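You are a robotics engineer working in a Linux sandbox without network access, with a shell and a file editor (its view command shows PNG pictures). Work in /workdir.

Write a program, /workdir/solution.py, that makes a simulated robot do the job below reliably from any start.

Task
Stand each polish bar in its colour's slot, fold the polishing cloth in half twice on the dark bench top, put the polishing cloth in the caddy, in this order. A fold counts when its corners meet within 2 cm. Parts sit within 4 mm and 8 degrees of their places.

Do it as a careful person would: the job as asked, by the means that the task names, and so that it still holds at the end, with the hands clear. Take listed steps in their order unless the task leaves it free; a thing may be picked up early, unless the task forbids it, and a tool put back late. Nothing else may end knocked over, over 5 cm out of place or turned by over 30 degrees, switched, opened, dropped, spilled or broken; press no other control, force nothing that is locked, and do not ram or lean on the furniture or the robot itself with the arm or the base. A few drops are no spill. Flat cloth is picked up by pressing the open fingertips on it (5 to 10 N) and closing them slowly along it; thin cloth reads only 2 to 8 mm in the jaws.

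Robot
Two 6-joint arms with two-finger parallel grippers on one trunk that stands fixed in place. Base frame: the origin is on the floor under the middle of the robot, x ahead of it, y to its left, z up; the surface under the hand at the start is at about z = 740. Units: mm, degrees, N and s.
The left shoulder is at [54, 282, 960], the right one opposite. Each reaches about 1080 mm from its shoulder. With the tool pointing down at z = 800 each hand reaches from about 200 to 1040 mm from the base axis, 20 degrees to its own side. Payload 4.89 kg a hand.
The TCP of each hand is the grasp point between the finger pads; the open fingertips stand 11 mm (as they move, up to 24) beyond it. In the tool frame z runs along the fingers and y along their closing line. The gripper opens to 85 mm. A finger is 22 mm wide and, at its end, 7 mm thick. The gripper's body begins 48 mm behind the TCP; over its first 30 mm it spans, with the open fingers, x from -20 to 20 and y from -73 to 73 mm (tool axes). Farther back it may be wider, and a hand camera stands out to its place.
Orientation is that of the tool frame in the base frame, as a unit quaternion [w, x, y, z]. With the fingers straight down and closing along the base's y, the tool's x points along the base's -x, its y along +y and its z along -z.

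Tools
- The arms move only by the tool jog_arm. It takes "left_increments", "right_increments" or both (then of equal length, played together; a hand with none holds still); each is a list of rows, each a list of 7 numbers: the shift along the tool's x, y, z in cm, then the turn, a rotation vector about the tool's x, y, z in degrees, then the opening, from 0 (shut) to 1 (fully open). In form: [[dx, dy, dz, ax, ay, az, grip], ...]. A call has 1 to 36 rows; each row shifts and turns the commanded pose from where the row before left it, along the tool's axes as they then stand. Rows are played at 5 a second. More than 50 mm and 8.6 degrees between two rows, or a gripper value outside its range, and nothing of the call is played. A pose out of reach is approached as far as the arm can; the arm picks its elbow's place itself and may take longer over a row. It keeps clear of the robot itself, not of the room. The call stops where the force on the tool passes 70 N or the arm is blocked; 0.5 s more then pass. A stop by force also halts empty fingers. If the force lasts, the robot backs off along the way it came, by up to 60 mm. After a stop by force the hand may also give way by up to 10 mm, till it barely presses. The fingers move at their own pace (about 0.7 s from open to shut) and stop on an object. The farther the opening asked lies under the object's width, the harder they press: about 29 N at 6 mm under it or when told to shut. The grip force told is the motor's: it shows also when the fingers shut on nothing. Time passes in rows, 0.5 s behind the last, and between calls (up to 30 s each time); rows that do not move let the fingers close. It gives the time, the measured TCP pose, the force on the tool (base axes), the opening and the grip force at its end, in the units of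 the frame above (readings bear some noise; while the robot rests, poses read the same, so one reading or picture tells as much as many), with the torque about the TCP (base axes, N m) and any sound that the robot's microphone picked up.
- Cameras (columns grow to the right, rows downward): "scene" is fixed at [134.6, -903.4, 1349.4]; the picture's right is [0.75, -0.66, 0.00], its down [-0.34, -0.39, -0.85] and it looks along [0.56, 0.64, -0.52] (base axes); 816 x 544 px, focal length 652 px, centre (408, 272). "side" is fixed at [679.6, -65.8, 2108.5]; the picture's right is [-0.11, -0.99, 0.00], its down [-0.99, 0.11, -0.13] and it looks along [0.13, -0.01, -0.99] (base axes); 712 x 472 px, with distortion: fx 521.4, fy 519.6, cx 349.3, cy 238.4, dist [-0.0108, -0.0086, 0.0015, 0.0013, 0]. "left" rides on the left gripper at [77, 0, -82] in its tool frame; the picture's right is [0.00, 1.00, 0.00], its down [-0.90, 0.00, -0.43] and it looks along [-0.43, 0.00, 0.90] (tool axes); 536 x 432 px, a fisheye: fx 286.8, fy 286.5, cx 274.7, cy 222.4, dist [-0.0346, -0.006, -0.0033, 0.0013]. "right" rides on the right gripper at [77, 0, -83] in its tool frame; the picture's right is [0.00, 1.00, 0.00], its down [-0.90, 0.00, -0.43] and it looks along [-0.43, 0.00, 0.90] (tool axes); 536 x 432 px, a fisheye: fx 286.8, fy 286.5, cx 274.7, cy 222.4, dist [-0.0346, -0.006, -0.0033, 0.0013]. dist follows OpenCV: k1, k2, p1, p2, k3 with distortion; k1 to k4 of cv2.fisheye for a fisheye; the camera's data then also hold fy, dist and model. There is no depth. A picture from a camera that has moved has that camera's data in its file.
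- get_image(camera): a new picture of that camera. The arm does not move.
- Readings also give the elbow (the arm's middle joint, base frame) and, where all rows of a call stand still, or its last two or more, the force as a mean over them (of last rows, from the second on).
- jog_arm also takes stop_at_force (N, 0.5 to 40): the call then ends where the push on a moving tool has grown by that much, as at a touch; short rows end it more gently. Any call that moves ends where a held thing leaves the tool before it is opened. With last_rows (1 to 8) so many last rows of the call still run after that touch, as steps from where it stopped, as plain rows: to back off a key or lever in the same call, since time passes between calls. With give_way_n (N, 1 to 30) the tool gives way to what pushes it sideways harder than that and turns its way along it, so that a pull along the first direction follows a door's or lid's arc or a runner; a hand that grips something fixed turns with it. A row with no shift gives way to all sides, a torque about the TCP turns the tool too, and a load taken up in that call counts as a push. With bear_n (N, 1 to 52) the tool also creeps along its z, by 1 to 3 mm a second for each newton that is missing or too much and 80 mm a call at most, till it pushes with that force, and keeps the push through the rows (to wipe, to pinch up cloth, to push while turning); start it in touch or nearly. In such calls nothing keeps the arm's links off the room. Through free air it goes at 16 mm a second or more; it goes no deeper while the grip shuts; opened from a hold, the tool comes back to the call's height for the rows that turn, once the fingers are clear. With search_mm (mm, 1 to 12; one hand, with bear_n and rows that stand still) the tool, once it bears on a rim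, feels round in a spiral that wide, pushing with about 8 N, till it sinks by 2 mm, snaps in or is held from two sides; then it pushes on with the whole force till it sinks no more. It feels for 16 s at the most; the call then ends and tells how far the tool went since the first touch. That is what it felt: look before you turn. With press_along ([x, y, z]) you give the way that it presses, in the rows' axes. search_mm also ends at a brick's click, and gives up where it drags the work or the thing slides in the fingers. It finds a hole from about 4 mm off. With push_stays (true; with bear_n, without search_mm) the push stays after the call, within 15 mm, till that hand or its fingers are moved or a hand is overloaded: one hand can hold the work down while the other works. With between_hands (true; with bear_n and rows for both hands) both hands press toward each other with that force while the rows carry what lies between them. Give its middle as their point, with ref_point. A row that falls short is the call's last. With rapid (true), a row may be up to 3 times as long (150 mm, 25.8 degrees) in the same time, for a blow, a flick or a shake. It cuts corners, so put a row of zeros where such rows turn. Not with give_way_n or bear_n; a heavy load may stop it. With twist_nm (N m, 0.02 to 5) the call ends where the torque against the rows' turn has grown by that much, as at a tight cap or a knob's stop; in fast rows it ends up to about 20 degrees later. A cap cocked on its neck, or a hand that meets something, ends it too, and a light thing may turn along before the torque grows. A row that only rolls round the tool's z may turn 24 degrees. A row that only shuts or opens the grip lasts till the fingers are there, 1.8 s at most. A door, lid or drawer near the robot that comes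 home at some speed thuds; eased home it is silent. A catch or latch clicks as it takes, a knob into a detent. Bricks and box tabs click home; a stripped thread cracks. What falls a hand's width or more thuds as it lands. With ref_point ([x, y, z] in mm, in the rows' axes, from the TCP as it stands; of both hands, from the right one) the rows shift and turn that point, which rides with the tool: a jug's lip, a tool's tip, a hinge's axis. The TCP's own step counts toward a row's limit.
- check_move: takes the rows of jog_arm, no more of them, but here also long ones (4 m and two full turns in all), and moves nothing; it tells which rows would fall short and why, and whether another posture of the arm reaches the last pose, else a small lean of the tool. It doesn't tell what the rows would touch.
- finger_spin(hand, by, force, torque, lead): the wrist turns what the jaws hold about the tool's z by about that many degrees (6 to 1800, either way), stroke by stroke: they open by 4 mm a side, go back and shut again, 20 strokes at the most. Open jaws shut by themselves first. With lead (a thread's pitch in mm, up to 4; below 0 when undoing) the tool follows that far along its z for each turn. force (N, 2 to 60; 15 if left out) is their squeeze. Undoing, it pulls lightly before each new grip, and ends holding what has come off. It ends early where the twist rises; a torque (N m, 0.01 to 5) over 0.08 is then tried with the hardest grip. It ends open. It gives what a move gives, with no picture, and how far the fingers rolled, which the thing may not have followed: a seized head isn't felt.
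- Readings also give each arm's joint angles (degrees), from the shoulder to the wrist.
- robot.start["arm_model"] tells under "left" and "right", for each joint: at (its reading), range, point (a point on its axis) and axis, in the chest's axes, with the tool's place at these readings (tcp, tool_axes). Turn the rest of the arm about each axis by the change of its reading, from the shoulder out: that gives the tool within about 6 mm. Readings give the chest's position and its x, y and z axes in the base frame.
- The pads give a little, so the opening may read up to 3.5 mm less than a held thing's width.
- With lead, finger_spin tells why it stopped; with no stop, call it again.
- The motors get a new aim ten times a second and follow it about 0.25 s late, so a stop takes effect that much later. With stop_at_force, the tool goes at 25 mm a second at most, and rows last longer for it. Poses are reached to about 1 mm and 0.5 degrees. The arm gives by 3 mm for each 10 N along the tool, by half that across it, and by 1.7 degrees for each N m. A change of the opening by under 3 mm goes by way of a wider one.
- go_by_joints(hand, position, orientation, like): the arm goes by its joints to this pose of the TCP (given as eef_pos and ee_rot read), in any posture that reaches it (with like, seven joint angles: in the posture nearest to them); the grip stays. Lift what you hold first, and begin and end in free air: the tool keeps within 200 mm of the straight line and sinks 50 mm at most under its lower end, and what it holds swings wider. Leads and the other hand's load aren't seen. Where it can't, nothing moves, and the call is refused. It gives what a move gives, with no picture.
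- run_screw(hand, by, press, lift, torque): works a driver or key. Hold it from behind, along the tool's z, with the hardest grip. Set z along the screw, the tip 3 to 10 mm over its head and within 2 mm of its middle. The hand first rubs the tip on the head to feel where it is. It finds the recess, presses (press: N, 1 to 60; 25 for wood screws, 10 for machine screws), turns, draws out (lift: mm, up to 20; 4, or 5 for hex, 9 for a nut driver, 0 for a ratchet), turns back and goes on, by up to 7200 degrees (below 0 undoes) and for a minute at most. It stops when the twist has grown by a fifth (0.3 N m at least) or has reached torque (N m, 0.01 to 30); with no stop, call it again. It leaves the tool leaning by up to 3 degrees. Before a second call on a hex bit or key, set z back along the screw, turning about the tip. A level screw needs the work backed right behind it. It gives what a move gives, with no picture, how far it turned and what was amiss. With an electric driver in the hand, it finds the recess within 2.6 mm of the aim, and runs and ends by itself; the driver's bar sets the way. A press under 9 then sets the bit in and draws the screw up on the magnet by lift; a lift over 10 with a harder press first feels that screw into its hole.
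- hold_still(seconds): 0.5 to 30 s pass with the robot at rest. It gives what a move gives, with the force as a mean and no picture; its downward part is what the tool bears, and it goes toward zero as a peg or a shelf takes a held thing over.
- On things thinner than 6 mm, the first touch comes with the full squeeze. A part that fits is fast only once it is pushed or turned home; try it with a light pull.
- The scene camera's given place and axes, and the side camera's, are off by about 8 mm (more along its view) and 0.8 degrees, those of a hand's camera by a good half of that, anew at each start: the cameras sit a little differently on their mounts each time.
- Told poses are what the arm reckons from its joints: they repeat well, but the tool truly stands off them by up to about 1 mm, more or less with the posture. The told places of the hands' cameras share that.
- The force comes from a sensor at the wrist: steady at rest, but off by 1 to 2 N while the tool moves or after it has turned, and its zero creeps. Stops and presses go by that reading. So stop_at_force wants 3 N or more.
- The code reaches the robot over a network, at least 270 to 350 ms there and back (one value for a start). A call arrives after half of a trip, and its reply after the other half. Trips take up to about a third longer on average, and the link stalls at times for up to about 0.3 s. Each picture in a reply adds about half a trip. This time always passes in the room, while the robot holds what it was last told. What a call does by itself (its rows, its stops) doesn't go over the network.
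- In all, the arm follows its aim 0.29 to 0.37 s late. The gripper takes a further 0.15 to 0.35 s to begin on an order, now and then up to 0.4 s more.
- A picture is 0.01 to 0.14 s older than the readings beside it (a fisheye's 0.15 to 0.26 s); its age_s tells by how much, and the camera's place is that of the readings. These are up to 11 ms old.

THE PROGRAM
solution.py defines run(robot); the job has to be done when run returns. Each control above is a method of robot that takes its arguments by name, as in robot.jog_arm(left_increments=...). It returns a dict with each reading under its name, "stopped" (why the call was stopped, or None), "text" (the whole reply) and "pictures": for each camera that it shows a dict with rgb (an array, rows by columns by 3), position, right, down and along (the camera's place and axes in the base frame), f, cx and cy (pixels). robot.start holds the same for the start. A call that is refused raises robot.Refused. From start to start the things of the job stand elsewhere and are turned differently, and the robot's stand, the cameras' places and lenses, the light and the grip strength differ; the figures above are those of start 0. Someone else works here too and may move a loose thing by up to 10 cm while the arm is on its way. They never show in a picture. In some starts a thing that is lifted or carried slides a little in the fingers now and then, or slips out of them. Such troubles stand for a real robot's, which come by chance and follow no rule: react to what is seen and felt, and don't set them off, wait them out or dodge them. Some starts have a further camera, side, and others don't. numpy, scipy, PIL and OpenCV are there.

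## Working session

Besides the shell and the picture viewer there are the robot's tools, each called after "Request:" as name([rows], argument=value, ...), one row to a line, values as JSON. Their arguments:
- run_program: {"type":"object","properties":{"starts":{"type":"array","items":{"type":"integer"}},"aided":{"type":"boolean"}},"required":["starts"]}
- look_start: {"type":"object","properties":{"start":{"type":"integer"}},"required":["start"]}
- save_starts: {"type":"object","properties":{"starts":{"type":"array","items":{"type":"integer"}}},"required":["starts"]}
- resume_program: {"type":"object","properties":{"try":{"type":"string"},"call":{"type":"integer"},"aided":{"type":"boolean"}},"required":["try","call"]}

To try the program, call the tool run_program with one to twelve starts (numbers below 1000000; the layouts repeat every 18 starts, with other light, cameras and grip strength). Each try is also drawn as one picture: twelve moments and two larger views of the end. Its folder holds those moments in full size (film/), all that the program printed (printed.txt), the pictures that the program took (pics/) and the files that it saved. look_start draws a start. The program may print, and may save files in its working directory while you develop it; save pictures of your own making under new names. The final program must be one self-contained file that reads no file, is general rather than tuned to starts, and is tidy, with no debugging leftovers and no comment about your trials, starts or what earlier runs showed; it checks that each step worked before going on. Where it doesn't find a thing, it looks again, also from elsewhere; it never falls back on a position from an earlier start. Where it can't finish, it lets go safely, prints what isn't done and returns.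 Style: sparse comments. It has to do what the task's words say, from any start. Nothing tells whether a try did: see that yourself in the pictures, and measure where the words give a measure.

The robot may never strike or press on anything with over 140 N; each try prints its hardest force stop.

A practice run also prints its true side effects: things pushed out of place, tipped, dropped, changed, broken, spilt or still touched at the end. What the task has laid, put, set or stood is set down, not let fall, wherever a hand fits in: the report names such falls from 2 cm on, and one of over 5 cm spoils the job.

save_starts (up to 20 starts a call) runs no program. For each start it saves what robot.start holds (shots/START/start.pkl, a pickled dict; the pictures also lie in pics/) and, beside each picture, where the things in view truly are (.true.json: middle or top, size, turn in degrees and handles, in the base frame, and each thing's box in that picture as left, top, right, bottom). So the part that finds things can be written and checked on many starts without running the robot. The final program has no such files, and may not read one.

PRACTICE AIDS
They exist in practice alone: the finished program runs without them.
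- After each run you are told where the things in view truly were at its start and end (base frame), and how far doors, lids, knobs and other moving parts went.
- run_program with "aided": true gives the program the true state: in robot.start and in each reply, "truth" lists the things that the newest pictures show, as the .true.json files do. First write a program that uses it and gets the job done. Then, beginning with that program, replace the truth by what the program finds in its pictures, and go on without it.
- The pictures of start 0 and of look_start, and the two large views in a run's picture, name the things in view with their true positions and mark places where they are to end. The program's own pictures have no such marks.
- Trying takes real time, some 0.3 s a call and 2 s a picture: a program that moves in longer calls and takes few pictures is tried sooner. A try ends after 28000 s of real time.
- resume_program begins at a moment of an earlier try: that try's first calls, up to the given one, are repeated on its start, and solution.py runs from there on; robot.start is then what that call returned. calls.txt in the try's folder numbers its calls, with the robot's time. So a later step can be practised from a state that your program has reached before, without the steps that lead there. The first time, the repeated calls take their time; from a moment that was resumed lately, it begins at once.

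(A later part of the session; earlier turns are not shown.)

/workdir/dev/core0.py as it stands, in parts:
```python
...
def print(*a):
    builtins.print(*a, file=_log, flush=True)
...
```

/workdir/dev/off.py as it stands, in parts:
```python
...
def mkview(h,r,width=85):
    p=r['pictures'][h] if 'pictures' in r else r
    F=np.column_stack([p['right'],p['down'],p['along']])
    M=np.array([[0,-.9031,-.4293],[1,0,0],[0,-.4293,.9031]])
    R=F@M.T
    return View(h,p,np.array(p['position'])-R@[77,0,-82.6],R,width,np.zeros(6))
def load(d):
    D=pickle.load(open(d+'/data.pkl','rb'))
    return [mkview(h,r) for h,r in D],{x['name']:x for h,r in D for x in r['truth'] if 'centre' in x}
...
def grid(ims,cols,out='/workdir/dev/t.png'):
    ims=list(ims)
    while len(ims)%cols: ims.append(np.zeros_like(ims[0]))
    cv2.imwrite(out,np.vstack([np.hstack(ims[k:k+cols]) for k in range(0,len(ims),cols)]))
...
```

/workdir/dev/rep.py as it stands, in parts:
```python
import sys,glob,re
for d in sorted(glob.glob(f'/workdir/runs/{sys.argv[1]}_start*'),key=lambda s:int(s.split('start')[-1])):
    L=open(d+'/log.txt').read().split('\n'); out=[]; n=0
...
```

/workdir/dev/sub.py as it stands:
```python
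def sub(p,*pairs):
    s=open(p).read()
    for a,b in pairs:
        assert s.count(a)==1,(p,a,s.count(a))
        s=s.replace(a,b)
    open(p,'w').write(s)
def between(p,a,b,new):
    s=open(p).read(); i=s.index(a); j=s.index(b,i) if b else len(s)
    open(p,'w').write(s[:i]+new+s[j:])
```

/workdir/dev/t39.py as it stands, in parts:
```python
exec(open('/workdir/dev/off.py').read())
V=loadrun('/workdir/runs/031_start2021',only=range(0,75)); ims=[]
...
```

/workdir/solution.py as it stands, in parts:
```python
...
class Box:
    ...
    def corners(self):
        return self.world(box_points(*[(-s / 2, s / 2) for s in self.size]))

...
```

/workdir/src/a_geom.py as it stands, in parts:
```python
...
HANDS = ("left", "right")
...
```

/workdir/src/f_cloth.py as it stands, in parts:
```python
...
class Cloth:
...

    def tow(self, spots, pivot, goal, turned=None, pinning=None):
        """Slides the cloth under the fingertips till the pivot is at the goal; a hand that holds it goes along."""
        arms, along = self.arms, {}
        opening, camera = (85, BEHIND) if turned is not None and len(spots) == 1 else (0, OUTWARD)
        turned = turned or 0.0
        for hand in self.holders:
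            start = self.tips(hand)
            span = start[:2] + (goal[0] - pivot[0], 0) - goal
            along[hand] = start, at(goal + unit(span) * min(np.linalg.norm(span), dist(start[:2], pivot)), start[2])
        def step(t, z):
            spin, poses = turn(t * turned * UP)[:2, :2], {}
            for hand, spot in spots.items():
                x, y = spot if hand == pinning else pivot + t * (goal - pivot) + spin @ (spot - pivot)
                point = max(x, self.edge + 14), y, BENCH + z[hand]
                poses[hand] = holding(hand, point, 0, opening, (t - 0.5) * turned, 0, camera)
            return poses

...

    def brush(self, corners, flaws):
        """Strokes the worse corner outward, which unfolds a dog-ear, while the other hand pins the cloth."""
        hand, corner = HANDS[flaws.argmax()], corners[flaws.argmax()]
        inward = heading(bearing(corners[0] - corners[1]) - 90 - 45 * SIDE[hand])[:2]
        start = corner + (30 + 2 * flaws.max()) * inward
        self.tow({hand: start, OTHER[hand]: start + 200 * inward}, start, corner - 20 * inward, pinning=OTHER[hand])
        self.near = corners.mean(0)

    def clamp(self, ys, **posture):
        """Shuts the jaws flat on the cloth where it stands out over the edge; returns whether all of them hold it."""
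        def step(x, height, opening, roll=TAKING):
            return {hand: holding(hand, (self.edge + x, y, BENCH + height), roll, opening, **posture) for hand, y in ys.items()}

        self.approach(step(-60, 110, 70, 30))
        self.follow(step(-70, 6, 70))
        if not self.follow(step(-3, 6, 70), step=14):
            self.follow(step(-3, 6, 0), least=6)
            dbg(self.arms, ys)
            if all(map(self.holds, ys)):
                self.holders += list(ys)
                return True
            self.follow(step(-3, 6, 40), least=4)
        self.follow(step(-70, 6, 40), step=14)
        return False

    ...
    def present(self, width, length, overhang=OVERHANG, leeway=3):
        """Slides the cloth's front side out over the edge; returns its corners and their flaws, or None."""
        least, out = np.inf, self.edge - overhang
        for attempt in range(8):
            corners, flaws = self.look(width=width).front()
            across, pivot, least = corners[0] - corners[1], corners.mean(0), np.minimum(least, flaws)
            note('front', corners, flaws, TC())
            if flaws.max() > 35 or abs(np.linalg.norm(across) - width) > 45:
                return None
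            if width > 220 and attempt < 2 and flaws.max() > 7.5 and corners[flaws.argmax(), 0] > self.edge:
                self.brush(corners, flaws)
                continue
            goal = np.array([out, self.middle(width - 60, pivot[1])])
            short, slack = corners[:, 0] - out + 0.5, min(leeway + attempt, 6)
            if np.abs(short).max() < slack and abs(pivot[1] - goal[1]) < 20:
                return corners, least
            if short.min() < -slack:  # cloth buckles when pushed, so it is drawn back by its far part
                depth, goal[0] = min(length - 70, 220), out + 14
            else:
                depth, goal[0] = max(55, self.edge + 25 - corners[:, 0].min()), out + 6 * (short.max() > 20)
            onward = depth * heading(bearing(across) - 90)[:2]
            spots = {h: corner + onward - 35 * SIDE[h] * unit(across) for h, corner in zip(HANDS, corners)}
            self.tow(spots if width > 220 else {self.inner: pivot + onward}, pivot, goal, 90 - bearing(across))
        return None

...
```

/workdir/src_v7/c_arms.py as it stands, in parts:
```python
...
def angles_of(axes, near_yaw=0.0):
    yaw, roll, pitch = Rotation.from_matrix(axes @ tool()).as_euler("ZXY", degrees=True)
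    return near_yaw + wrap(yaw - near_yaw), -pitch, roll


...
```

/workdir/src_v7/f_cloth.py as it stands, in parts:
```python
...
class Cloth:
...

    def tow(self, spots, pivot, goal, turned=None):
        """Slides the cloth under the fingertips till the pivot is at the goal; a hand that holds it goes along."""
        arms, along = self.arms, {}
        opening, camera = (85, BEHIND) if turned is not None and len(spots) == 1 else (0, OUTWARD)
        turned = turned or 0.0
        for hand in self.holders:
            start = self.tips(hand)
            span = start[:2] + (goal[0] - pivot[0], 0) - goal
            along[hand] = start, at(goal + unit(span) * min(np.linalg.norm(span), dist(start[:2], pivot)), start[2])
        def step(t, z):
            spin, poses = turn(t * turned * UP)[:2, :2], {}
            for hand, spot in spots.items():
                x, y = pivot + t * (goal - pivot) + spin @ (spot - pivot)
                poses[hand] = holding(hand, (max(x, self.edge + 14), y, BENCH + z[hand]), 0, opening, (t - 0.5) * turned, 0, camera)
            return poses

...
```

```bash
cd /workdir; free -m; cat /sys/fs/cgroup/memory.max 2>/dev/null; grep -h rss runs/028_*/log.txt | awk '{print $NF}' | sort -n | tail -3; python3 - <<'E'
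import sys; sys.path.insert(0,'dev')
from sub import *
f='src/f_cloth.py'
between(f,"    def brush(self","    def clamp(self","")
sub(f,("""            if width > 220 and attempt < 2 and flaws.max() > 7.5 and corners[flaws.argmax(), 0] > self.edge:
                self.brush(corners, flaws)
                continue
""",""),("turned=None, pinning=None):","turned=None):"),("x, y = spot if hand == pinning else pivot + t","x, y = pivot + t"))
E
python3 dev/prod.py; diff prod_v1.py solution.py | grep -c .; diff prod_v1.py solution.py | head -330
```

```text
               total        used        free      shared  buff/cache   available
Mem:            3984         384        3465          13         373        3600
Swap:              0           0           0
288
288
288
unused ['_', '__init__']
undefined ['trouble']
1616 lines; longest 130 over 130: 0
281
200a201,205
> def tray_room(local):
>     """How far points in the caddy's frame are inside the walls of its tray."""
>     return (TRAY / 2 - np.abs(local[..., :2] - (TRAY_X, 0))).min(-1)
> 
> 
241c246,249
<         return (enter < leave) & (enter < 0.985) & (leave > 0)
---
>         hidden = (enter < leave) & (enter < 0.985) & (leave > 0)
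>         if self.name == "wood":
>             hidden &= np.minimum(tray_room(start + run), tray_room(start + enter[..., None] * run)) < 0
>         return hidden
279c287
<         if other is not box and not (other.name == "wood" and lies_in_tray(box, other)):
---
>         if other is not box:
316,320c324
< def lies_in_tray(box, caddy):
<     return bool((np.abs(caddy.local(box.centre)[:2] - (TRAY_X, 0)) < TRAY / 2).all())
< 
< 
< STANDING = np.array([30, 30, 0, 0, 0, 30.0])
---
> RESTING, LOOSE = np.array([30, 30, 0, 0, 0, 30.0]), np.full(6, 15.0)
325c329
< def fit_boxes(views, boxes, others=(), stages=ROUGH, freedom=STANDING, errors=None):
---
> def fit_boxes(views, boxes, others=(), stages=ROUGH, freedom=RESTING, errors=None):
411c415,419
< RESTS = (np.eye(3), turn([0, 90, 0]), turn([90, 0, 0]))
---
> STANDING = [(np.eye(3), 0)]  # the bar's axes and how high its lowest corner is off the floor
> LYING = [(turn(90 * axis), 0) for axis in np.eye(3)[:2]]
> ASKEW = [(turn(sign * angle * axis), lift) for axis in np.eye(3)[:2] for sign in (1, -1)
>          for angle, lift in ((65, 0), (70, 16), (40, 0), (12, 14))]
> ASKEW += [(rest, lift) for rest, _ in STANDING + LYING for lift in (14, 28, 75)]
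414c422
< def find_bar(views, name, others, near=None, rests=RESTS[:1]):
---
> def find_bar(views, name, others, near=None, rests=STANDING):
420c428
<     for rest in rests:
---
>     for rest, lift in rests:
422c430
<         levels = BENCH + height * np.array([0.95, 0.8, 0.55, 0.3])
---
>         levels = BENCH + lift + height * np.array([0.95, 0.8, 0.55, 0.3])
426,427c434,435
<         for cell in peaks(score, 5, int(40 / plan.step)):
<             bar = make_bar(name, at(plan.xy[cell], BENCH + height / 2), rest)
---
>         for cell in peaks(score, 2 if rests is ASKEW else 5, int(40 / plan.step)):
>             bar = make_bar(name, at(plan.xy[cell], BENCH + lift + height / 2), rest)
430c438
<             shifts = box_points(np.arange(-16, 17, 4), np.arange(-16, 17, 4), [0]) * (1 if rest is RESTS[0] else 1.5)
---
>             shifts = box_points(np.arange(-16, 17, 4), np.arange(-16, 17, 4), [0]) * (1 if rests is STANDING else 1.5)
472c480
< def refit_bar(views, bar, others, turns=(0, 30, 60, 90, 120, 150)):
---
> def refit_bar(views, bar, others, turns, freedom=RESTING):
476c484
<         fit_boxes(views, [fit], others)
---
>         fit_boxes(views, [fit], others, freedom=freedom)
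624c632,633
<         self.arms, self.edge, self.caddy, self.slots, self.bars, self.views = arms, None, None, {}, {}, []
---
>         self.arms, self.edge, self.ends, self.caddy = arms, None, None, None
>         self.slots, self.bars, self.views, self.balked = {}, {}, [], []
667a677,678
>         self.edge = find_edge(views)
>         self.ends = find_ends(views, self.edge)
673c684
<         self.slots, self.edge = slot_colours(views, self.caddy), find_edge(views)
---
>         self.slots = slot_colours(views, self.caddy)
677a689,691
>     def bears(self, bar):
>         return bar.centre[0] > self.edge - 8 and self.ends[0] - 10 < bar.centre[1] < self.ends[1] + 10
> 
684c698
<     """Points on the fingers, the gripper's body and the camera, in the tool frame."""
---
>     """Points on the fingers, the gripper's body, the wrist and the camera, in the tool frame."""
688c702,703
<     return np.vstack([finger, finger * [1, -1, 1], box_points((55, 77, 99), (-22, 0, 22), (-65, -100))])
---
>     wrist = [at(46 * heading(angle), z) for angle in range(0, 360, 30) for z in range(-85, -260, -20)]
>     return np.vstack([finger, finger * [1, -1, 1], wrist, box_points((55, 77, 99), (-22, 0, 22), (-65, -100))])
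691,693c706,708
< def clearance(p, opening, things):
<     points = p[:3] + hand_points(opening) @ tool(*p[3:6]).T
<     gaps = [points[:, 2].min() - BENCH + 4]
---
> def room_at(points, things):
>     """How far the nearest of the points is from the things; the caddy's tray is hollow."""
>     gaps = []
697,698c712
<             inside = TRAY / 2 - np.abs(thing.local(points)[:, :2] - (TRAY_X, 0))
<             gap = np.maximum(gap, np.minimum(inside.min(1), points[:, 2] - BENCH - CADDY_FLOOR + 4))
---
>             gap = np.maximum(gap, np.minimum(tray_room(thing.local(points)), points[:, 2] - BENCH - CADDY_FLOOR + 4))
702a717,721
> def clearance(p, opening, things):
>     points = p[:3] + hand_points(opening) @ tool(*p[3:6]).T
>     return min(points[:, 2].min() - BENCH + 4, room_at(points, things))
> 
> 
708c727
<     """A way to hold a bar: across its side of the given size, with the tool at this yaw and lean."""
---
>     """A way to hold a bar: across this side, with the tool at this yaw and lean and the fingertips this far below its top."""
714c733,734
<             point = bar.centre + UP * (BAR[2] - depth) / 2 - along * (tip + depth / 2 / along[2])
---
>             up = bar.axes[:, 2] * np.sign(bar.axes[2, 2])
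>             point = bar.centre + up * (BAR[2] - depth) / 2 - along * (tip + depth / 2 / along[2])
716c736,737
<             low = bar.corners()[:, 2].min() + 4 + 11 * abs(np.sin(np.radians(lean)))
---
>             half = BAR[1 - side] / 2 / max(abs(bar.axes[2, 1 - side]), 0.7)
>             low = bar.centre[2] + max(half - depth, 4 + 11 * abs(np.sin(np.radians(lean))) - half)
722a744
>         """Notes how the bar sits in the jaws, which turn it square to their faces."""
724c746,748
<         self.offset, self.axes = (bar.centre - p[:3]) @ axes, axes.T @ bar.axes
---
>         face = bar.axes[:, self.side] @ axes
>         square = turn(np.degrees(np.cross(face, (0, np.sign(face[1]), 0))))
>         self.offset, self.axes = square @ ((bar.centre - p[:3]) @ axes), square @ axes.T @ bar.axes
751c775,776
<         for hand, flip, lean in itertools.product(HANDS, (90, -90), LEANS if stands(bar) else (25, 38, -52, -65)):
---
>         leans, depths = (LEANS, [9 if cloth > 0.15 else 15]) if stands(bar) else ((5, 25, 38, -30, -52, -65), (36, 15))
>         for hand, flip, lean, depth in itertools.product(HANDS, (90, -90), leans, depths):
753c778
<             grasp = Grasp(hand, bar, side, yaw, lean, 9 if cloth > 0.15 else 15)
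---
>             grasp = Grasp(hand, bar, side, yaw, lean, depth)
757c782,783
<                 grasp.risk = 6 * max(8 - room, 0) + 200 * max(cloth - 0.15, 0)
---
>                 grasp.risk = 6 * max(8 - room, 0) + 200 * max(cloth - 0.15, 0) + depths[0] - depth
>                 grasp.risk += 40 * sum(dist(grasp.pose, p) < 12 for p in bench.balked)
759c785
<                 options += [grasp] * bool(room > 0)
---
>                 options += [grasp] * bool(room > 0 and -70 < grasp.upright_at(bar.centre, yaw)[4] < 45)
783c809
<     cost = np.linalg.norm(spots - bar.centre, axis=1) + 8 * np.maximum(80 - room, 0) + 2 * np.maximum(spots[:, 0] - 760, 0)
---
>     cost = np.linalg.norm(spots - bar.centre, axis=1) + 8 * np.maximum(80 - room, 0) + 2 * np.abs(spots[:, 0] - 750)
799c825
<     for grasp in grasps(bench, bar)[:6]:
---
>     for grasp in grasps(bench, bar)[:10]:
812c838
<     """Fits the bar anew from these views, standing or lying; returns whether it was found."""
---
>     """Fits the bar anew from these views, standing, lying or propped on something; returns whether it was found."""
814c840,841
<     for rests in (RESTS[:1], RESTS[1:]):
---
>     for rests, count, turns, freedom, weight in ((STANDING, 3, (0, 90, 45, 135), RESTING, 1),
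>                                                  (LYING, 3, (0, 90, 45, 135), RESTING, 1), (ASKEW, 10, (0,), LOOSE, 0.85)):
817,820c844,848
<         for bar in find_bar(views, name, others, near, rests)[:3]:
<             fit = refit_bar(views, bar, others, (0, 90, 45, 135))
<             if fit.quality > GOOD_FIT + 0.1 and fit.quality * bar.quality > best_score:
<                 best, best_score = fit, fit.quality * bar.quality
---
>         for bar in list(filter(bench.bears, find_bar(views, name, others, near, rests)))[:count]:
>             fit = refit_bar(views, bar, others, turns, freedom)
>             score = weight * fit.quality * bar.quality
>             if fit.quality > (GOOD_FIT + 0.1) / weight and score > best_score:
>                 best, best_score = fit, score
847c875,908
<     return abs(arms.width(grasp.hand) - grasp.size + 1) < 4
---
>     return abs(arms.width(grasp.hand) - grasp.size - 1) < 6
> 
> 
> def lift_off(bench, name, grasp):
>     """The pose to which the bar is lifted: away from the bench's edge, where there is room for that."""
>     goal = shifted(grasp.hover, (np.clip(bench.edge + 120 - bench.bars[name].centre[0], 0, 70), 0, 0))
>     things, way = bench.things(name), np.linspace(grasp.pose, goal, 6)[2:]
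>     ends = box_points(*[np.linspace(-s / 2, s / 2, 3) for s in BAR])
>     free = all(min(clearance(p, grasp.size, things), room_at(grasp.bar_at(name, p).world(ends), things)) > 9 for p in way)
>     return goal if free and reaches(grasp.hand, goal) else grasp.hover
> 
> 
> def nudge_bar(bench, name):
>     """Draws a fallen bar by its top to where there is more room round it."""
>     arms, bar, things = bench.arms, bench.bars[name], bench.things(name)
> 
>     def merit(way):
>         path = [at(bar.centre + k * way, BENCH + 30) for k in (15, 30, 45, 60)]
>         if bench.caddy.gap(at(bar.centre, BENCH + 30)) == 0:
>             return -dist(path[-1], bench.tray())
>         return sum(min(room_at(p[None], things), 70) - 0.2 * abs(p[0] - 780) - 2 * max(bench.edge + 45 - p[0], 0) for p in path)
> 
>     way, hand = max(map(heading, range(0, 360, 15)), key=merit), HANDS[int(bar.centre[1] < 0)]
>     top = bar.centre + UP * (BAR / 2 / np.maximum(np.abs(bar.axes[2]), 0.01)).min()
>     turns = itertools.product(LEANS, bearing(top - SHOULDER[hand]) + np.array([0, 45, -45, 90, -90]))
>     for touch in (pose(top - tip_length(0) * tool(yaw, lean)[:, 2], yaw, lean) for lean, yaw in turns):
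>         if reaches(hand, touch, shifted(touch, 55 * way), raised(touch, TRAVEL_Z)) and clearance(touch, 0, things) > 3:
>             arms.travel({hand: np.append(raised(shifted(touch, 22 * UP), TRAVEL_Z), 0)})
>             arms.go(hand, shifted(touch, -4 * UP), step=5, stop_at_force=4)
>             if arms.pose[hand][2] < touch[2] + 10:
>                 arms.go(hand, shifted(arms.pose[hand], 55 * way), step=2.5, bear_n=5)
>             arms.go(hand, shifted(arms.pose[hand], 70 * UP), step=20)
>             return search_bar(bench, name, hand, bar.centre + 40 * way)
>     return False
865c926
<                 arms.go(hand, shifted(arms.pose[hand], (0, 0, 12)), grasp.hover, step=20)
---
>                 arms.go(hand, shifted(arms.pose[hand], (0, 0, 12)), lift_off(bench, name, grasp), step=20)
869a931,932
>         if arms.pose[hand][2] < grasp.hover[2] - 10:
>             bench.balked.append(grasp.pose)
1001c1064
<     for _ in range(8):
---
>     for _ in range(10):
1006c1069,1071
<             break
---
>             if stands(bar) or dist(bar.centre, bench.slot(name)) < 25 or not nudge_bar(bench, name):
>                 break
>             continue
1052c1117
<     def __init__(self, views, plan, level=BENCH + 1):
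---
>     def __init__(self, views, plan, level=BENCH + 1, least=0.5):
1059c1124
<             cloth[better], best[better] = view.sample(view.likeness("cloth"), pixels[better]) > 0.5, slant[better]
---
>             cloth[better], best[better] = view.sample(view.likeness("cloth"), pixels[better]) > least, slant[better]
1120a1186,1193
> def find_ends(views, edge):
>     """Between which two y the bench top runs."""
>     points = Plan((edge + 12, -1000), (edge + 100, 1000), 10).points(BENCH).swapaxes(0, 1)
>     total = np.cumsum(agreement(views, "bench", points) - 0.15)
>     last = (total - np.minimum.accumulate(total)).argmax()
>     return points[[total[:last + 1].argmin(), last], 0, 1]
> 
> 
1328a1402,1405
>                 if self.holders and dist(self.tips(OTHER[hand])[:2], tip) < 185:  # too short for two hands
>                     self.follow({h: holding(h, at(self.tips(h), BENCH + 14), TRAILING) for h in self.holders}, step=14)
>                     self.let_go(self.holders, 40)
>                     continue
1343c1420
<         for attempt in range(7):
---
>         for attempt in range(8):
1420c1497
<         room = np.maximum(caddy.gap(points), (TRAY / 2 - np.abs(caddy.local(points)[:, :2] - (TRAY_X, 0))).min(1))
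---
>         room = np.maximum(caddy.gap(points), tray_room(caddy.local(points)))
1466,1467c1543,1545
<             shape = Shape([view], Plan(tray[:2] - 240, tray[:2] + 240, 1.5), tray[2] + 8)
<             if not shape.found or bench.caddy.gap(shape.plan.points(tray[2])[shape.depth > 0]).min() > 40:
---
>             plan = Plan(tray[:2] - 240, tray[:2] + 240, 1.5)
>             strict, lenient = (Shape([view], plan, tray[2] + 8, least) for least in (0.95, 0.65))  # wood in glare is yellowish
>             if not strict.found or bench.caddy.gap(plan.points(tray[2])[strict.depth > 0]).min() > 40:
1469,1472c1547,1551
<             beyond = np.abs((shape.outline - tray[:2]) @ bench.caddy.axes[:2, :2]) - TRAY / 2
<             if beyond.max() < 2 and shape.fills(width, length, 5):
<                 return True
<             self.pinch_up(shape)
---
>             for shape in (strict, lenient):
>                 room = tray_room((shape.outline - bench.caddy.centre[:2]) @ bench.caddy.axes[:2, :2]).min()
>                 if room > -2 and shape.fills(width, length, 3):
>                     return True
>             self.pinch_up(strict)
```

Request:
run_program(starts=[2024,2025,2026,2027,2028,2029,2030,2031])

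```text
start 2024: the program ran to its end; ended at 944 s after 409 calls; force stops 0; side effects: none; picture: runs/032_start2024/film.png
truly, at the start (base frame, mm): black polish bar middle [815.0, -532.0, 777.0], turned 118.0 degrees; brown polish bar middle [903.0, -14.0, 777.0], turned -81.0 degrees; white polish bar middle [681.0, -385.0, 777.0], turned -18.0 degrees; green polish bar middle [707.0, 307.0, 777.0], turned 105.0 degrees; blue polish bar middle [661.0, -570.0, 777.0], turned 34.0 degrees; red polish bar middle [801.0, 409.0, 777.0], turned 70.0 degrees; polishing cloth middle [886.0, 261.0, 757.0], its own corners [[797.0, 322.0, 741.0], [864.0, 268.0, 746.0], [877.0, 194.0, 765.0], [935.0, 363.0, 741.0]], 26% lying open; dark bench top top [945.0, -90.0, 740.0], turned -90.0 degrees; caddy top [808.0, -212.0, 748.0], turned 90.0 degrees; caddy middle [785.0, -212.0, 758.0], turned 90.0 degrees
truly, at the end (base frame, mm): black polish bar middle [673.0, -300.0, 785.0], turned 90.0 degrees; brown polish bar middle [674.0, -264.0, 785.0], turned -91.0 degrees; white polish bar middle [675.0, -228.0, 785.0], turned -90.0 degrees; green polish bar middle [675.0, -194.0, 785.0], turned 90.0 degrees; blue polish bar middle [674.0, -159.0, 785.0], turned 90.0 degrees; red polish bar middle [675.0, -124.0, 785.0], turned 90.0 degrees; polishing cloth middle [811.0, -218.0, 752.0], its own corners [[897.0, -148.0, 751.0], [895.0, -155.0, 749.0], [887.0, -146.0, 751.0], [894.0, -152.0, 750.0]], 26% lying open; dark bench top top [945.0, -90.0, 740.0], turned -90.0 degrees; caddy top [807.0, -212.0, 748.0], turned 90.0 degrees; caddy middle [784.0, -212.0, 758.0], turned 90.0 degrees
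The bars stand in their slots and the folded cloth lies in the caddy.

start 2025: the program ran to its end; ended at 729 s after 343 calls; force stops 0; side effects: none; picture: runs/032_start2025/film.png
truly, at the start (base frame, mm): black polish bar middle [694.0, -463.0, 777.0], turned -24.0 degrees; brown polish bar middle [769.0, 132.0, 777.0], turned -3.0 degrees; white polish bar middle [707.0, -226.0, 777.0], turned 125.0 degrees; green polish bar middle [715.0, 49.0, 777.0], turned 51.0 degrees; blue polish bar middle [739.0, -56.0, 777.0], turned 41.0 degrees; red polish bar middle [901.0, 136.0, 777.0], turned 160.0 degrees; polishing cloth middle [938.0, 340.0, 758.0], its own corners [[880.0, 432.0, 744.0], [918.0, 357.0, 743.0], [890.0, 187.0, 742.0], [1064.0, 374.0, 741.0]], 33% lying open; dark bench top top [995.0, -40.0, 740.0], turned -90.0 degrees; caddy top [871.0, -370.0, 748.0], turned -90.0 degrees; caddy middle [894.0, -370.0, 758.0], turned -90.0 degrees
truly, at the end (base frame, mm): black polish bar middle [1003.0, -283.0, 785.0], turned -90.0 degrees; brown polish bar middle [1003.0, -318.0, 785.0], turned -90.0 degrees; white polish bar middle [1004.0, -353.0, 785.0], turned 90.0 degrees; green polish bar middle [1003.0, -388.0, 785.0], turned 90.0 degrees; blue polish bar middle [1004.0, -424.0, 785.0], turned 90.0 degrees; red polish bar middle [1004.0, -457.0, 785.0], turned 90.0 degrees; polishing cloth middle [877.0, -372.0, 752.0], its own corners [[961.0, -306.0, 749.0], [958.0, -303.0, 756.0], [961.0, -302.0, 753.0], [960.0, -307.0, 751.0]], 25% lying open; dark bench top top [995.0, -40.0, 740.0], turned -90.0 degrees; caddy top [871.0, -370.0, 748.0], turned -90.0 degrees; caddy middle [894.0, -370.0, 758.0],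 turned -90.0 degrees
The bars stand in their slots and the folded cloth lies in the caddy.

start 2026: the program ran to its end; ended at 771 s after 351 calls; force stops 0; side effects: none; picture: runs/032_start2026/film.png
truly, at the start (base frame, mm): black polish bar middle [709.0, -257.0, 777.0], turned -121.0 degrees; brown polish bar middle [748.0, 46.0, 777.0], turned 138.0 degrees; white polish bar middle [838.0, -158.0, 777.0], turned 82.0 degrees; green polish bar middle [850.0, 181.0, 777.0], turned 6.0 degrees; blue polish bar middle [769.0, -41.0, 777.0], turned -13.0 degrees; red polish bar middle [732.0, 143.0, 777.0], turned 20.0 degrees; polishing cloth middle [933.0, 306.0, 758.0], its own corners [[863.0, 378.0, 742.0], [916.0, 322.0, 742.0], [892.0, 250.0, 741.0], [1014.0, 394.0, 741.0]], 25% lying open; dark bench top top [995.0, -40.0, 740.0], turned -90.0 degrees; caddy top [871.0, -370.0, 748.0], turned -90.0 degrees
truly, at the end (base frame, mm): black polish bar middle [1003.0, -283.0, 785.0], turned -90.0 degrees; brown polish bar middle [1003.0, -318.0, 785.0], turned 90.0 degrees; white polish bar middle [1004.0, -353.0, 785.0], turned 90.0 degrees; green polish bar middle [1005.0, -388.0, 785.0], turned -90.0 degrees; blue polish bar middle [1003.0, -423.0, 785.0], turned -90.0 degrees; red polish bar middle [1004.0, -458.0, 785.0], turned -88.0 degrees; polishing cloth middle [874.0, -375.0, 752.0], its own corners [[956.0, -308.0, 749.0], [951.0, -302.0, 757.0], [952.0, -302.0, 751.0], [955.0, -309.0, 751.0]], 26% lying open; dark bench top top [995.0, -40.0, 740.0], turned -90.0 degrees; caddy top [871.0, -370.0, 748.0], turned -90.0 degrees; caddy middle [894.0, -370.0, 758.0], turned -90.0 degrees
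The bars stand in their slots and the folded cloth lies in the caddy.

start 2027: the program ran to its end; ended at 862 s after 392 calls; force stops 0; side effects: none; picture: runs/032_start2027/film.png
truly, at the start (base frame, mm): black polish bar middle [777.0, 3.0, 777.0], turned 90.0 degrees; brown polish bar middle [888.0, 93.0, 777.0], turned -28.0 degrees; white polish bar middle [697.0, -498.0, 777.0], turned -152.0 degrees; green polish bar middle [740.0, 115.0, 777.0], turned 122.0 degrees; blue polish bar middle [698.0, -2.0, 777.0], turned 75.0 degrees; red polish bar middle [789.0, 185.0, 777.0], turned 47.0 degrees; polishing cloth middle [944.0, 346.0, 759.0], its own corners [[850.0, 393.0, 745.0], [925.0, 344.0, 741.0], [915.0, 269.0, 749.0], [1027.0, 449.0, 741.0]], 26% lying open; dark bench top top [945.0, 10.0, 740.0], turned -90.0 degrees; caddy top [821.0, -320.0, 748.0], turned -90.0 degrees; caddy middle [844.0, -320.0, 758.0], turned -90.0 degrees
truly, at the end (base frame, mm): black polish bar middle [954.0, -233.0, 785.0], turned 90.0 degrees; brown polish bar middle [954.0, -268.0, 785.0], turned -90.0 degrees; white polish bar middle [955.0, -303.0, 785.0], turned -90.0 degrees; green polish bar middle [953.0, -339.0, 785.0], turned -90.0 degrees; blue polish bar middle [954.0, -373.0, 785.0], turned 91.0 degrees; red polish bar middle [954.0, -408.0, 785.0], turned 92.0 degrees; polishing cloth middle [823.0, -324.0, 752.0], its own corners [[902.0, -253.0, 751.0], [901.0, -252.0, 756.0], [902.0, -253.0, 757.0], [901.0, -256.0, 749.0]], 26% lying open; dark bench top top [945.0, 10.0, 740.0], turned -90.0 degrees; caddy top [821.0, -320.0, 748.0], turned -90.0 degrees; caddy middle [844.0, -320.0, 758.0], turned -90.0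 degrees
The bars stand in their slots and the folded cloth lies in the caddy.

start 2028: the program ran to its end; ended at 710 s after 332 calls; force stops 0; side effects: none; picture: runs/032_start2028/film.png
truly, at the start (base frame, mm): black polish bar middle [697.0, -39.0, 777.0], turned 99.0 degrees; brown polish bar middle [877.0, 118.0, 777.0], turned -165.0 degrees; white polish bar middle [644.0, -233.0, 777.0], turned -18.0 degrees; green polish bar middle [769.0, 483.0, 777.0], turned 172.0 degrees; blue polish bar middle [763.0, 123.0, 777.0], turned 106.0 degrees; red polish bar middle [915.0, 187.0, 777.0], turned 103.0 degrees; polishing cloth middle [949.0, 301.0, 760.0], its own corners [[869.0, 365.0, 748.0], [929.0, 310.0, 741.0], [901.0, 261.0, 741.0], [1022.0, 372.0, 744.0]], 22% lying open; dark bench top top [945.0, 10.0, 740.0], turned -90.0 degrees; caddy top [821.0, -320.0, 748.0], turned -90.0 degrees; caddy middle [844.0, -320.0, 758.0], turned -90.0 degrees
truly, at the end (base frame, mm): black polish bar middle [951.0, -233.0, 785.0], turned 89.0 degrees; brown polish bar middle [951.0, -268.0, 785.0], turned 89.0 degrees; white polish bar middle [950.0, -304.0, 785.0], turned -91.0 degrees; green polish bar middle [951.0, -337.0, 785.0], turned 90.0 degrees; blue polish bar middle [950.0, -374.0, 785.0], turned 90.0 degrees; red polish bar middle [950.0, -408.0, 785.0], turned 90.0 degrees; polishing cloth middle [822.0, -319.0, 752.0], its own corners [[907.0, -252.0, 750.0], [899.0, -246.0, 756.0], [899.0, -246.0, 753.0], [905.0, -252.0, 752.0]], 26% lying open; dark bench top top [945.0, 10.0, 740.0], turned -90.0 degrees; caddy top [818.0, -320.0, 748.0], turned -90.0 degrees; caddy middle [841.0, -320.0, 758.0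], turned -90.0 degrees
The bars stand in their slots and the folded cloth lies in the caddy.

start 2029: the program ran to its end; ended at 646 s after 289 calls; force stops 0; side effects: none; picture: runs/032_start2029/film.png
truly, at the start (base frame, mm): black polish bar middle [654.0, -347.0, 777.0], turned 107.0 degrees; brown polish bar middle [662.0, 201.0, 777.0], turned 0.0 degrees; white polish bar middle [660.0, -520.0, 777.0], turned -56.0 degrees; green polish bar middle [769.0, 39.0, 777.0], turned 169.0 degrees; blue polish bar middle [714.0, -203.0, 777.0], turned -42.0 degrees; red polish bar middle [836.0, -9.0, 777.0], turned 176.0 degrees; polishing cloth middle [931.0, 307.0, 758.0], its own corners [[859.0, 382.0, 751.0], [917.0, 319.0, 741.0], [893.0, 149.0, 757.0], [1050.0, 365.0, 741.0]], 31% lying open; dark bench top top [945.0, -90.0, 740.0], turned -90.0 degrees; caddy top [821.0, -420.0, 748.0], turned -90.0 degrees; caddy middle [844.0, -420.0, 758.0], turned -90.0 degrees
truly, at the end (base frame, mm): black polish bar middle [953.0, -333.0, 785.0], turned 90.0 degrees; brown polish bar middle [954.0, -368.0, 785.0], turned -89.0 degrees; white polish bar middle [955.0, -403.0, 785.0], turned -90.0 degrees; green polish bar middle [954.0, -437.0, 785.0], turned 90.0 degrees; blue polish bar middle [954.0, -472.0, 785.0], turned -90.0 degrees; red polish bar middle [954.0, -508.0, 785.0], turned 90.0 degrees; polishing cloth middle [827.0, -423.0, 752.0], its own corners [[910.0, -356.0, 749.0], [906.0, -353.0, 758.0], [907.0, -351.0, 756.0], [907.0, -357.0, 751.0]], 25% lying open; dark bench top top [945.0, -90.0, 740.0], turned -90.0 degrees; caddy top [821.0, -420.0, 748.0], turned -90.0 degrees; caddy middle [844.0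, -420.0, 758.0], turned -90.0 degrees
The bars stand in their slots and the folded cloth lies in the caddy.

start 2030: the program ran to its end; ended at 832 s after 375 calls; force stops 0; side effects: none; picture: runs/032_start2030/film.png
truly, at the start (base frame, mm): black polish bar middle [670.0, -195.0, 777.0], turned -45.0 degrees; brown polish bar middle [813.0, 96.0, 777.0], turned -80.0 degrees; white polish bar middle [651.0, -481.0, 777.0], turned -87.0 degrees; green polish bar middle [721.0, 83.0, 777.0], turned -45.0 degrees; blue polish bar middle [669.0, 141.0, 777.0], turned 108.0 degrees; red polish bar middle [734.0, 244.0, 777.0], turned -100.0 degrees; polishing cloth middle [926.0, 305.0, 759.0], its own corners [[863.0, 397.0, 741.0], [907.0, 321.0, 742.0], [863.0, 197.0, 759.0], [1053.0, 346.0, 741.0]], 29% lying open; dark bench top top [945.0, 10.0, 740.0], turned -90.0 degrees; caddy top [821.0, -320.0, 748.0], turned -90.0 degrees; caddy middle [844.0, -320.0, 758.0], turned -90.0 degrees
truly, at the end (base frame, mm): black polish bar middle [955.0, -233.0, 785.0], turned -90.0 degrees; brown polish bar middle [953.0, -268.0, 785.0], turned -90.0 degrees; white polish bar middle [954.0, -303.0, 785.0], turned -90.0 degrees; green polish bar middle [953.0, -338.0, 785.0], turned 90.0 degrees; blue polish bar middle [954.0, -373.0, 785.0], turned 88.0 degrees; red polish bar middle [953.0, -408.0, 785.0], turned -90.0 degrees; polishing cloth middle [826.0, -326.0, 752.0], its own corners [[899.0, -250.0, 749.0], [896.0, -250.0, 750.0], [896.0, -242.0, 752.0], [893.0, -244.0, 761.0]], 26% lying open; dark bench top top [945.0, 10.0, 740.0], turned -90.0 degrees; caddy top [821.0, -320.0, 748.0], turned -90.0 degrees;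 caddy middle [844.0, -320.0, 758.0], turned -90.0 degrees
The bars stand in their slots and the folded cloth lies in the caddy.

start 2031: the program ran to its end; ended at 878 s after 412 calls; force stops 0; side effects: none; picture: runs/032_start2031/film.png
truly, at the start (base frame, mm): black polish bar middle [743.0, -25.0, 777.0], turned 30.0 degrees; brown polish bar middle [900.0, 209.0, 777.0], turned -39.0 degrees; white polish bar middle [725.0, -234.0, 777.0], turned 171.0 degrees; green polish bar middle [709.0, 146.0, 777.0], turned 23.0 degrees; blue polish bar middle [851.0, -2.0, 777.0], turned 164.0 degrees; red polish bar middle [881.0, 444.0, 777.0], turned -77.0 degrees; polishing cloth middle [978.0, 291.0, 759.0], its own corners [[883.0, 321.0, 748.0], [952.0, 287.0, 741.0], [949.0, 213.0, 741.0], [1045.0, 376.0, 741.0]], 23% lying open; dark bench top top [995.0, 10.0, 740.0], turned -90.0 degrees; caddy top [871.0, -320.0, 748.0], turned -90.0 degrees
truly, at the end (base frame, mm): black polish bar middle [998.0, -234.0, 785.0], turned -91.0 degrees; brown polish bar middle [998.0, -268.0, 785.0], turned -91.0 degrees; white polish bar middle [999.0, -304.0, 785.0], turned 89.0 degrees; green polish bar middle [997.0, -337.0, 785.0], turned -91.0 degrees; blue polish bar middle [997.0, -373.0, 785.0], turned 89.0 degrees; red polish bar middle [997.0, -409.0, 785.0], turned -91.0 degrees; polishing cloth middle [868.0, -325.0, 752.0], its own corners [[951.0, -259.0, 749.0], [947.0, -252.0, 756.0], [949.0, -252.0, 752.0], [947.0, -258.0, 750.0]], 26% lying open; dark bench top top [995.0, 10.0, 740.0], turned -90.0 degrees; caddy top [865.0, -319.0, 748.0], turned -91.0 degrees; caddy middle [888.0, -319.0, 758.0], turned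 -91.0 degrees
The bars stand in their slots and the folded cloth lies in the caddy.
```

```bash
cd /workdir; cmp solution.py prod_v2.py && echo same; ls runs | tail -9; python3 - <<'E'
import numpy as np,itertools
R={2024:[[897,-148,751],[895,-155,749],[887,-146,751],[894,-152,750]],
2025:[[961,-306,749],[958,-303,756],[961,-302,753],[960,-307,751]],
2026:[[956,-308,749],[951,-302,757],[952,-302,751],[955,-309,751]],
2027:[[902,-253,751],[901,-252,756],[902,-253,757],[901,-256,749]],
2028:[[907,-252,750],[899,-246,756],[899,-246,753],[905,-252,752]],
2029:[[910,-356,749],[906,-353,758],[907,-351,756],[907,-357,751]],
2030:[[899,-250,749],[896,-250,750],[896,-242,752],[893,-244,761]],
2031:[[951,-259,749],[947,-252,756],[949,-252,752],[947,-258,750]]}
for s,C in R.items():
    C=np.array(C); print(s,round(max(np.linalg.norm(a-b) for a,b in itertools.combinations(C,2)),1))
E
sort -k2 -n /tmp/mem.log | tail -2; awk 'NR%25==1' /tmp/mem.log; cat runs/032_start2024/printed.txt; ls runs/032_start2024 runs/032_start2024/film; cat dev/ps.py
```

```text
same
031_start2021
032_start2024
032_start2025
032_start2026
032_start2027
032_start2028
032_start2029
032_start2030
032_start2031
2024 12.2
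2025 8.2
2026 11.2
2027 8.6
2028 11.7
2029 10.3
2030 14.7
2031 10.7
00:43:52 2169 17 0.17
00:45:13 2169 17 0.19
00:36:10 388 1 0.00
00:40:21 2142 17 0.68
00:44:32 2167 17 0.28
00:48:43 2152 17 0.02
00:52:54 2151 17 0.05
00:57:05 2148 17 0.04
01:01:16 2154 17 0.06
01:05:27 2160 17 0.07
01:09:38 2150 17 0.11
01:13:48 1015 9 0.01
01:18:19 823 5 0.02
01:22:30 579 3 0.02
01:26:40 583 3 0.01
01:30:51 344 1 0.04
01:35:02 315 1 0.00
01:39:12 304 1 0.00
The bars stand in their slots and the folded cloth lies in the caddy.
runs/032_start2024:
calls.txt
film
film.png
pics
printed.txt
solution.py

runs/032_start2024/film:
00_0s.png
01_47s.png
02_70s.png
03_106s.png
04_157s.png
05_221s.png
06_279s.png
07_402s.png
08_558s.png
09_735s.png
10_816s.png
11_944s.png
# ps.py dir first last cols scale
import sys,glob,cv2,json,numpy as np,os
d,a,b,cols,sc=sys.argv[1],int(sys.argv[2]),int(sys.argv[3]),int(sys.argv[4]),float(sys.argv[5])
T={int(l.split()[0]):l.split()[1] for l in open(f'/workdir/runs/{d}/calls.txt') if l[0].isdigit()}
ims=[]
for p in sorted(glob.glob(f'/workdir/runs/{d}/pics/*.png')):
    n=int(os.path.basename(p).split('_')[0])
    if a<=n<=b and ('left' in p or 'right' in p):
        im=cv2.resize(cv2.imread(p),None,fx=sc,fy=sc,interpolation=cv2.INTER_AREA)[::-1,::-1].copy()
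        cv2.putText(im,f"{n}{p.split('_')[-1][0]} {T.get(n,'')}",(3,14),0,.5,(255,255,255),2); ims.append(im)
while len(ims)%cols: ims.append(ims[0]*0)
cv2.imwrite('/workdir/dev/t.png',np.vstack([np.hstack(ims[i:i+cols]) for i in range(0,len(ims),cols)])); print(len(ims))
```

View /workdir/runs/032_start2024/film.png

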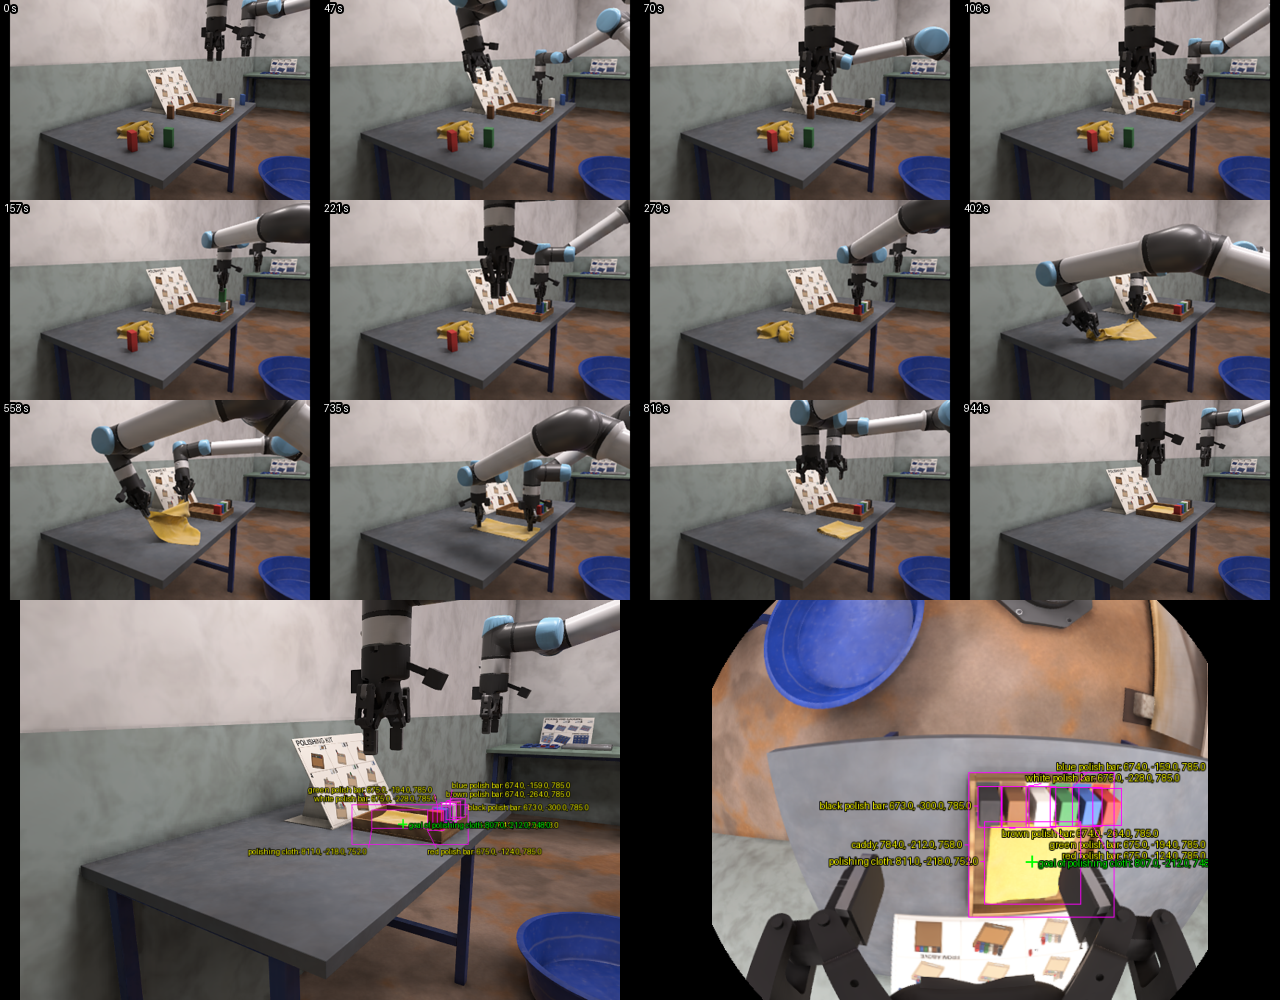

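```bash
cd /workdir; cat > dev/t40.py <<'E'
exec(open('/workdir/dev/off.py').read())
ims=[]
for d in sorted(glob.glob(f'/workdir/runs/{sys.argv[1]}_start*')):
    P=[]
    for p in sorted(glob.glob(d+'/pics/*.png')):
        n,h=os.path.basename(p)[:-4].split('_')
        if h in HANDS and int(n):
            j=json.load(open(p[:-4]+'.json')); F=np.column_stack([j['right'],j['down'],j['along']])
            R=F@np.array([[0,-.9031,-.4293],[1,0,0],[0,-.4293,.9031]]).T
            P.append((int(n),h,np.array(j['position'])-R@[77,0,-82.6],angles_of(Rotation.from_matrix(R).as_matrix()),p))
    S=[(n,h[0]) for n,h,t,a,p in P if abs(t[2]-960)<2.5 and abs(a[1]-5)<0.9 and abs(a[2])<1]
    surveys=[n for n,h,t,a,p in P if abs(t[2]-1050)<3 and h=='left' and t[1]>350]
    print(d[-4:],len(P),'searches',S,'surveys',surveys)
    im=cv2.imread(P[-1][4])[20:340,95:455][::-1,::-1].copy(); cv2.putText(im,d[-4:],(3,16),0,.6,(255,255,255),2); ims.append(im)
grid(ims,4)
E
python3 dev/t40.py 032
```

```text
2024 91 searches [(71, 'r'), (74, 'r'), (124, 'r'), (126, 'r'), (152, 'l'), (155, 'l')] surveys [2]
2025 86 searches [(70, 'r'), (72, 'r'), (101, 'r'), (103, 'r'), (130, 'r'), (133, 'r')] surveys [2]
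2026 86 searches [(70, 'r'), (73, 'r'), (84, 'r'), (87, 'r'), (130, 'r'), (132, 'r')] surveys [2]
2027 96 searches [(78, 'r'), (106, 'r'), (109, 'r'), (152, 'r'), (154, 'r')] surveys [2]
2028 80 searches [] surveys [2]
2029 73 searches [] surveys [2]
2030 91 searches [(88, 'r'), (91, 'r'), (102, 'r'), (104, 'r'), (149, 'r'), (152, 'r'), (162, 'r'), (164, 'r')] surveys [2]
2031 100 searches [(34, 'r'), (36, 'r'), (104, 'r'), (106, 'r')] surveys [2]
```

View /workdir/dev/t.png

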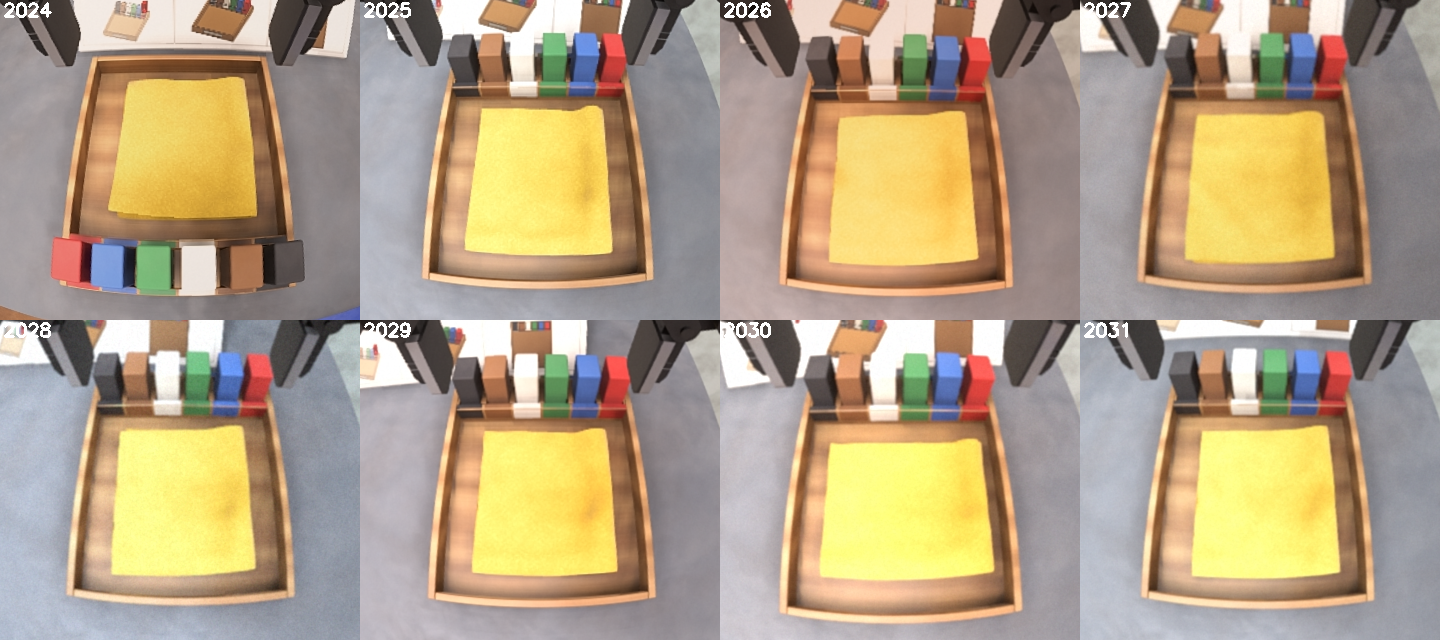

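```bash
cd /workdir; cat > dev/t41.py <<'E'
import sys,glob,cv2,numpy as np,os
ims=[]
for spec in sys.argv[2:]:
    s,n=spec.split(':'); n=int(n)
    P=[(int(os.path.basename(p).split('_')[0]),p) for p in sorted(glob.glob(f'/workdir/runs/{sys.argv[1]}_start{s}/pics/*.png')) if 'left' in p or 'right' in p]
    i=[k for k,_ in P].index(n)
    for k,p in P[i-2:i+1]:
        im=cv2.resize(cv2.imread(p)[20:400,50:500],None,fx=.55,fy=.55,interpolation=cv2.INTER_AREA)[::-1,::-1].copy()
        cv2.putText(im,f"{s} {k}{p.split('_')[-1][0]}",(3,14),0,.5,(0,255,255),2); ims.append(im)
while len(ims)%6: ims.append(ims[0]*0)
cv2.imwrite('/workdir/dev/t.png',np.vstack([np.hstack(ims[i:i+6]) for i in range(0,len(ims),6)]))
E
python3 dev/t41.py 032 2024:71 2024:124 2024:152 2025:70 2025:101 2025:130 2026:70 2026:84 2026:130 2027:78; cp dev/t.png dev/t2.png; python3 dev/t41.py 032 2027:106 2027:152 2030:88 2030:102 2030:149 2030:162 2031:34 2031:104
```

```text
(no output)
```

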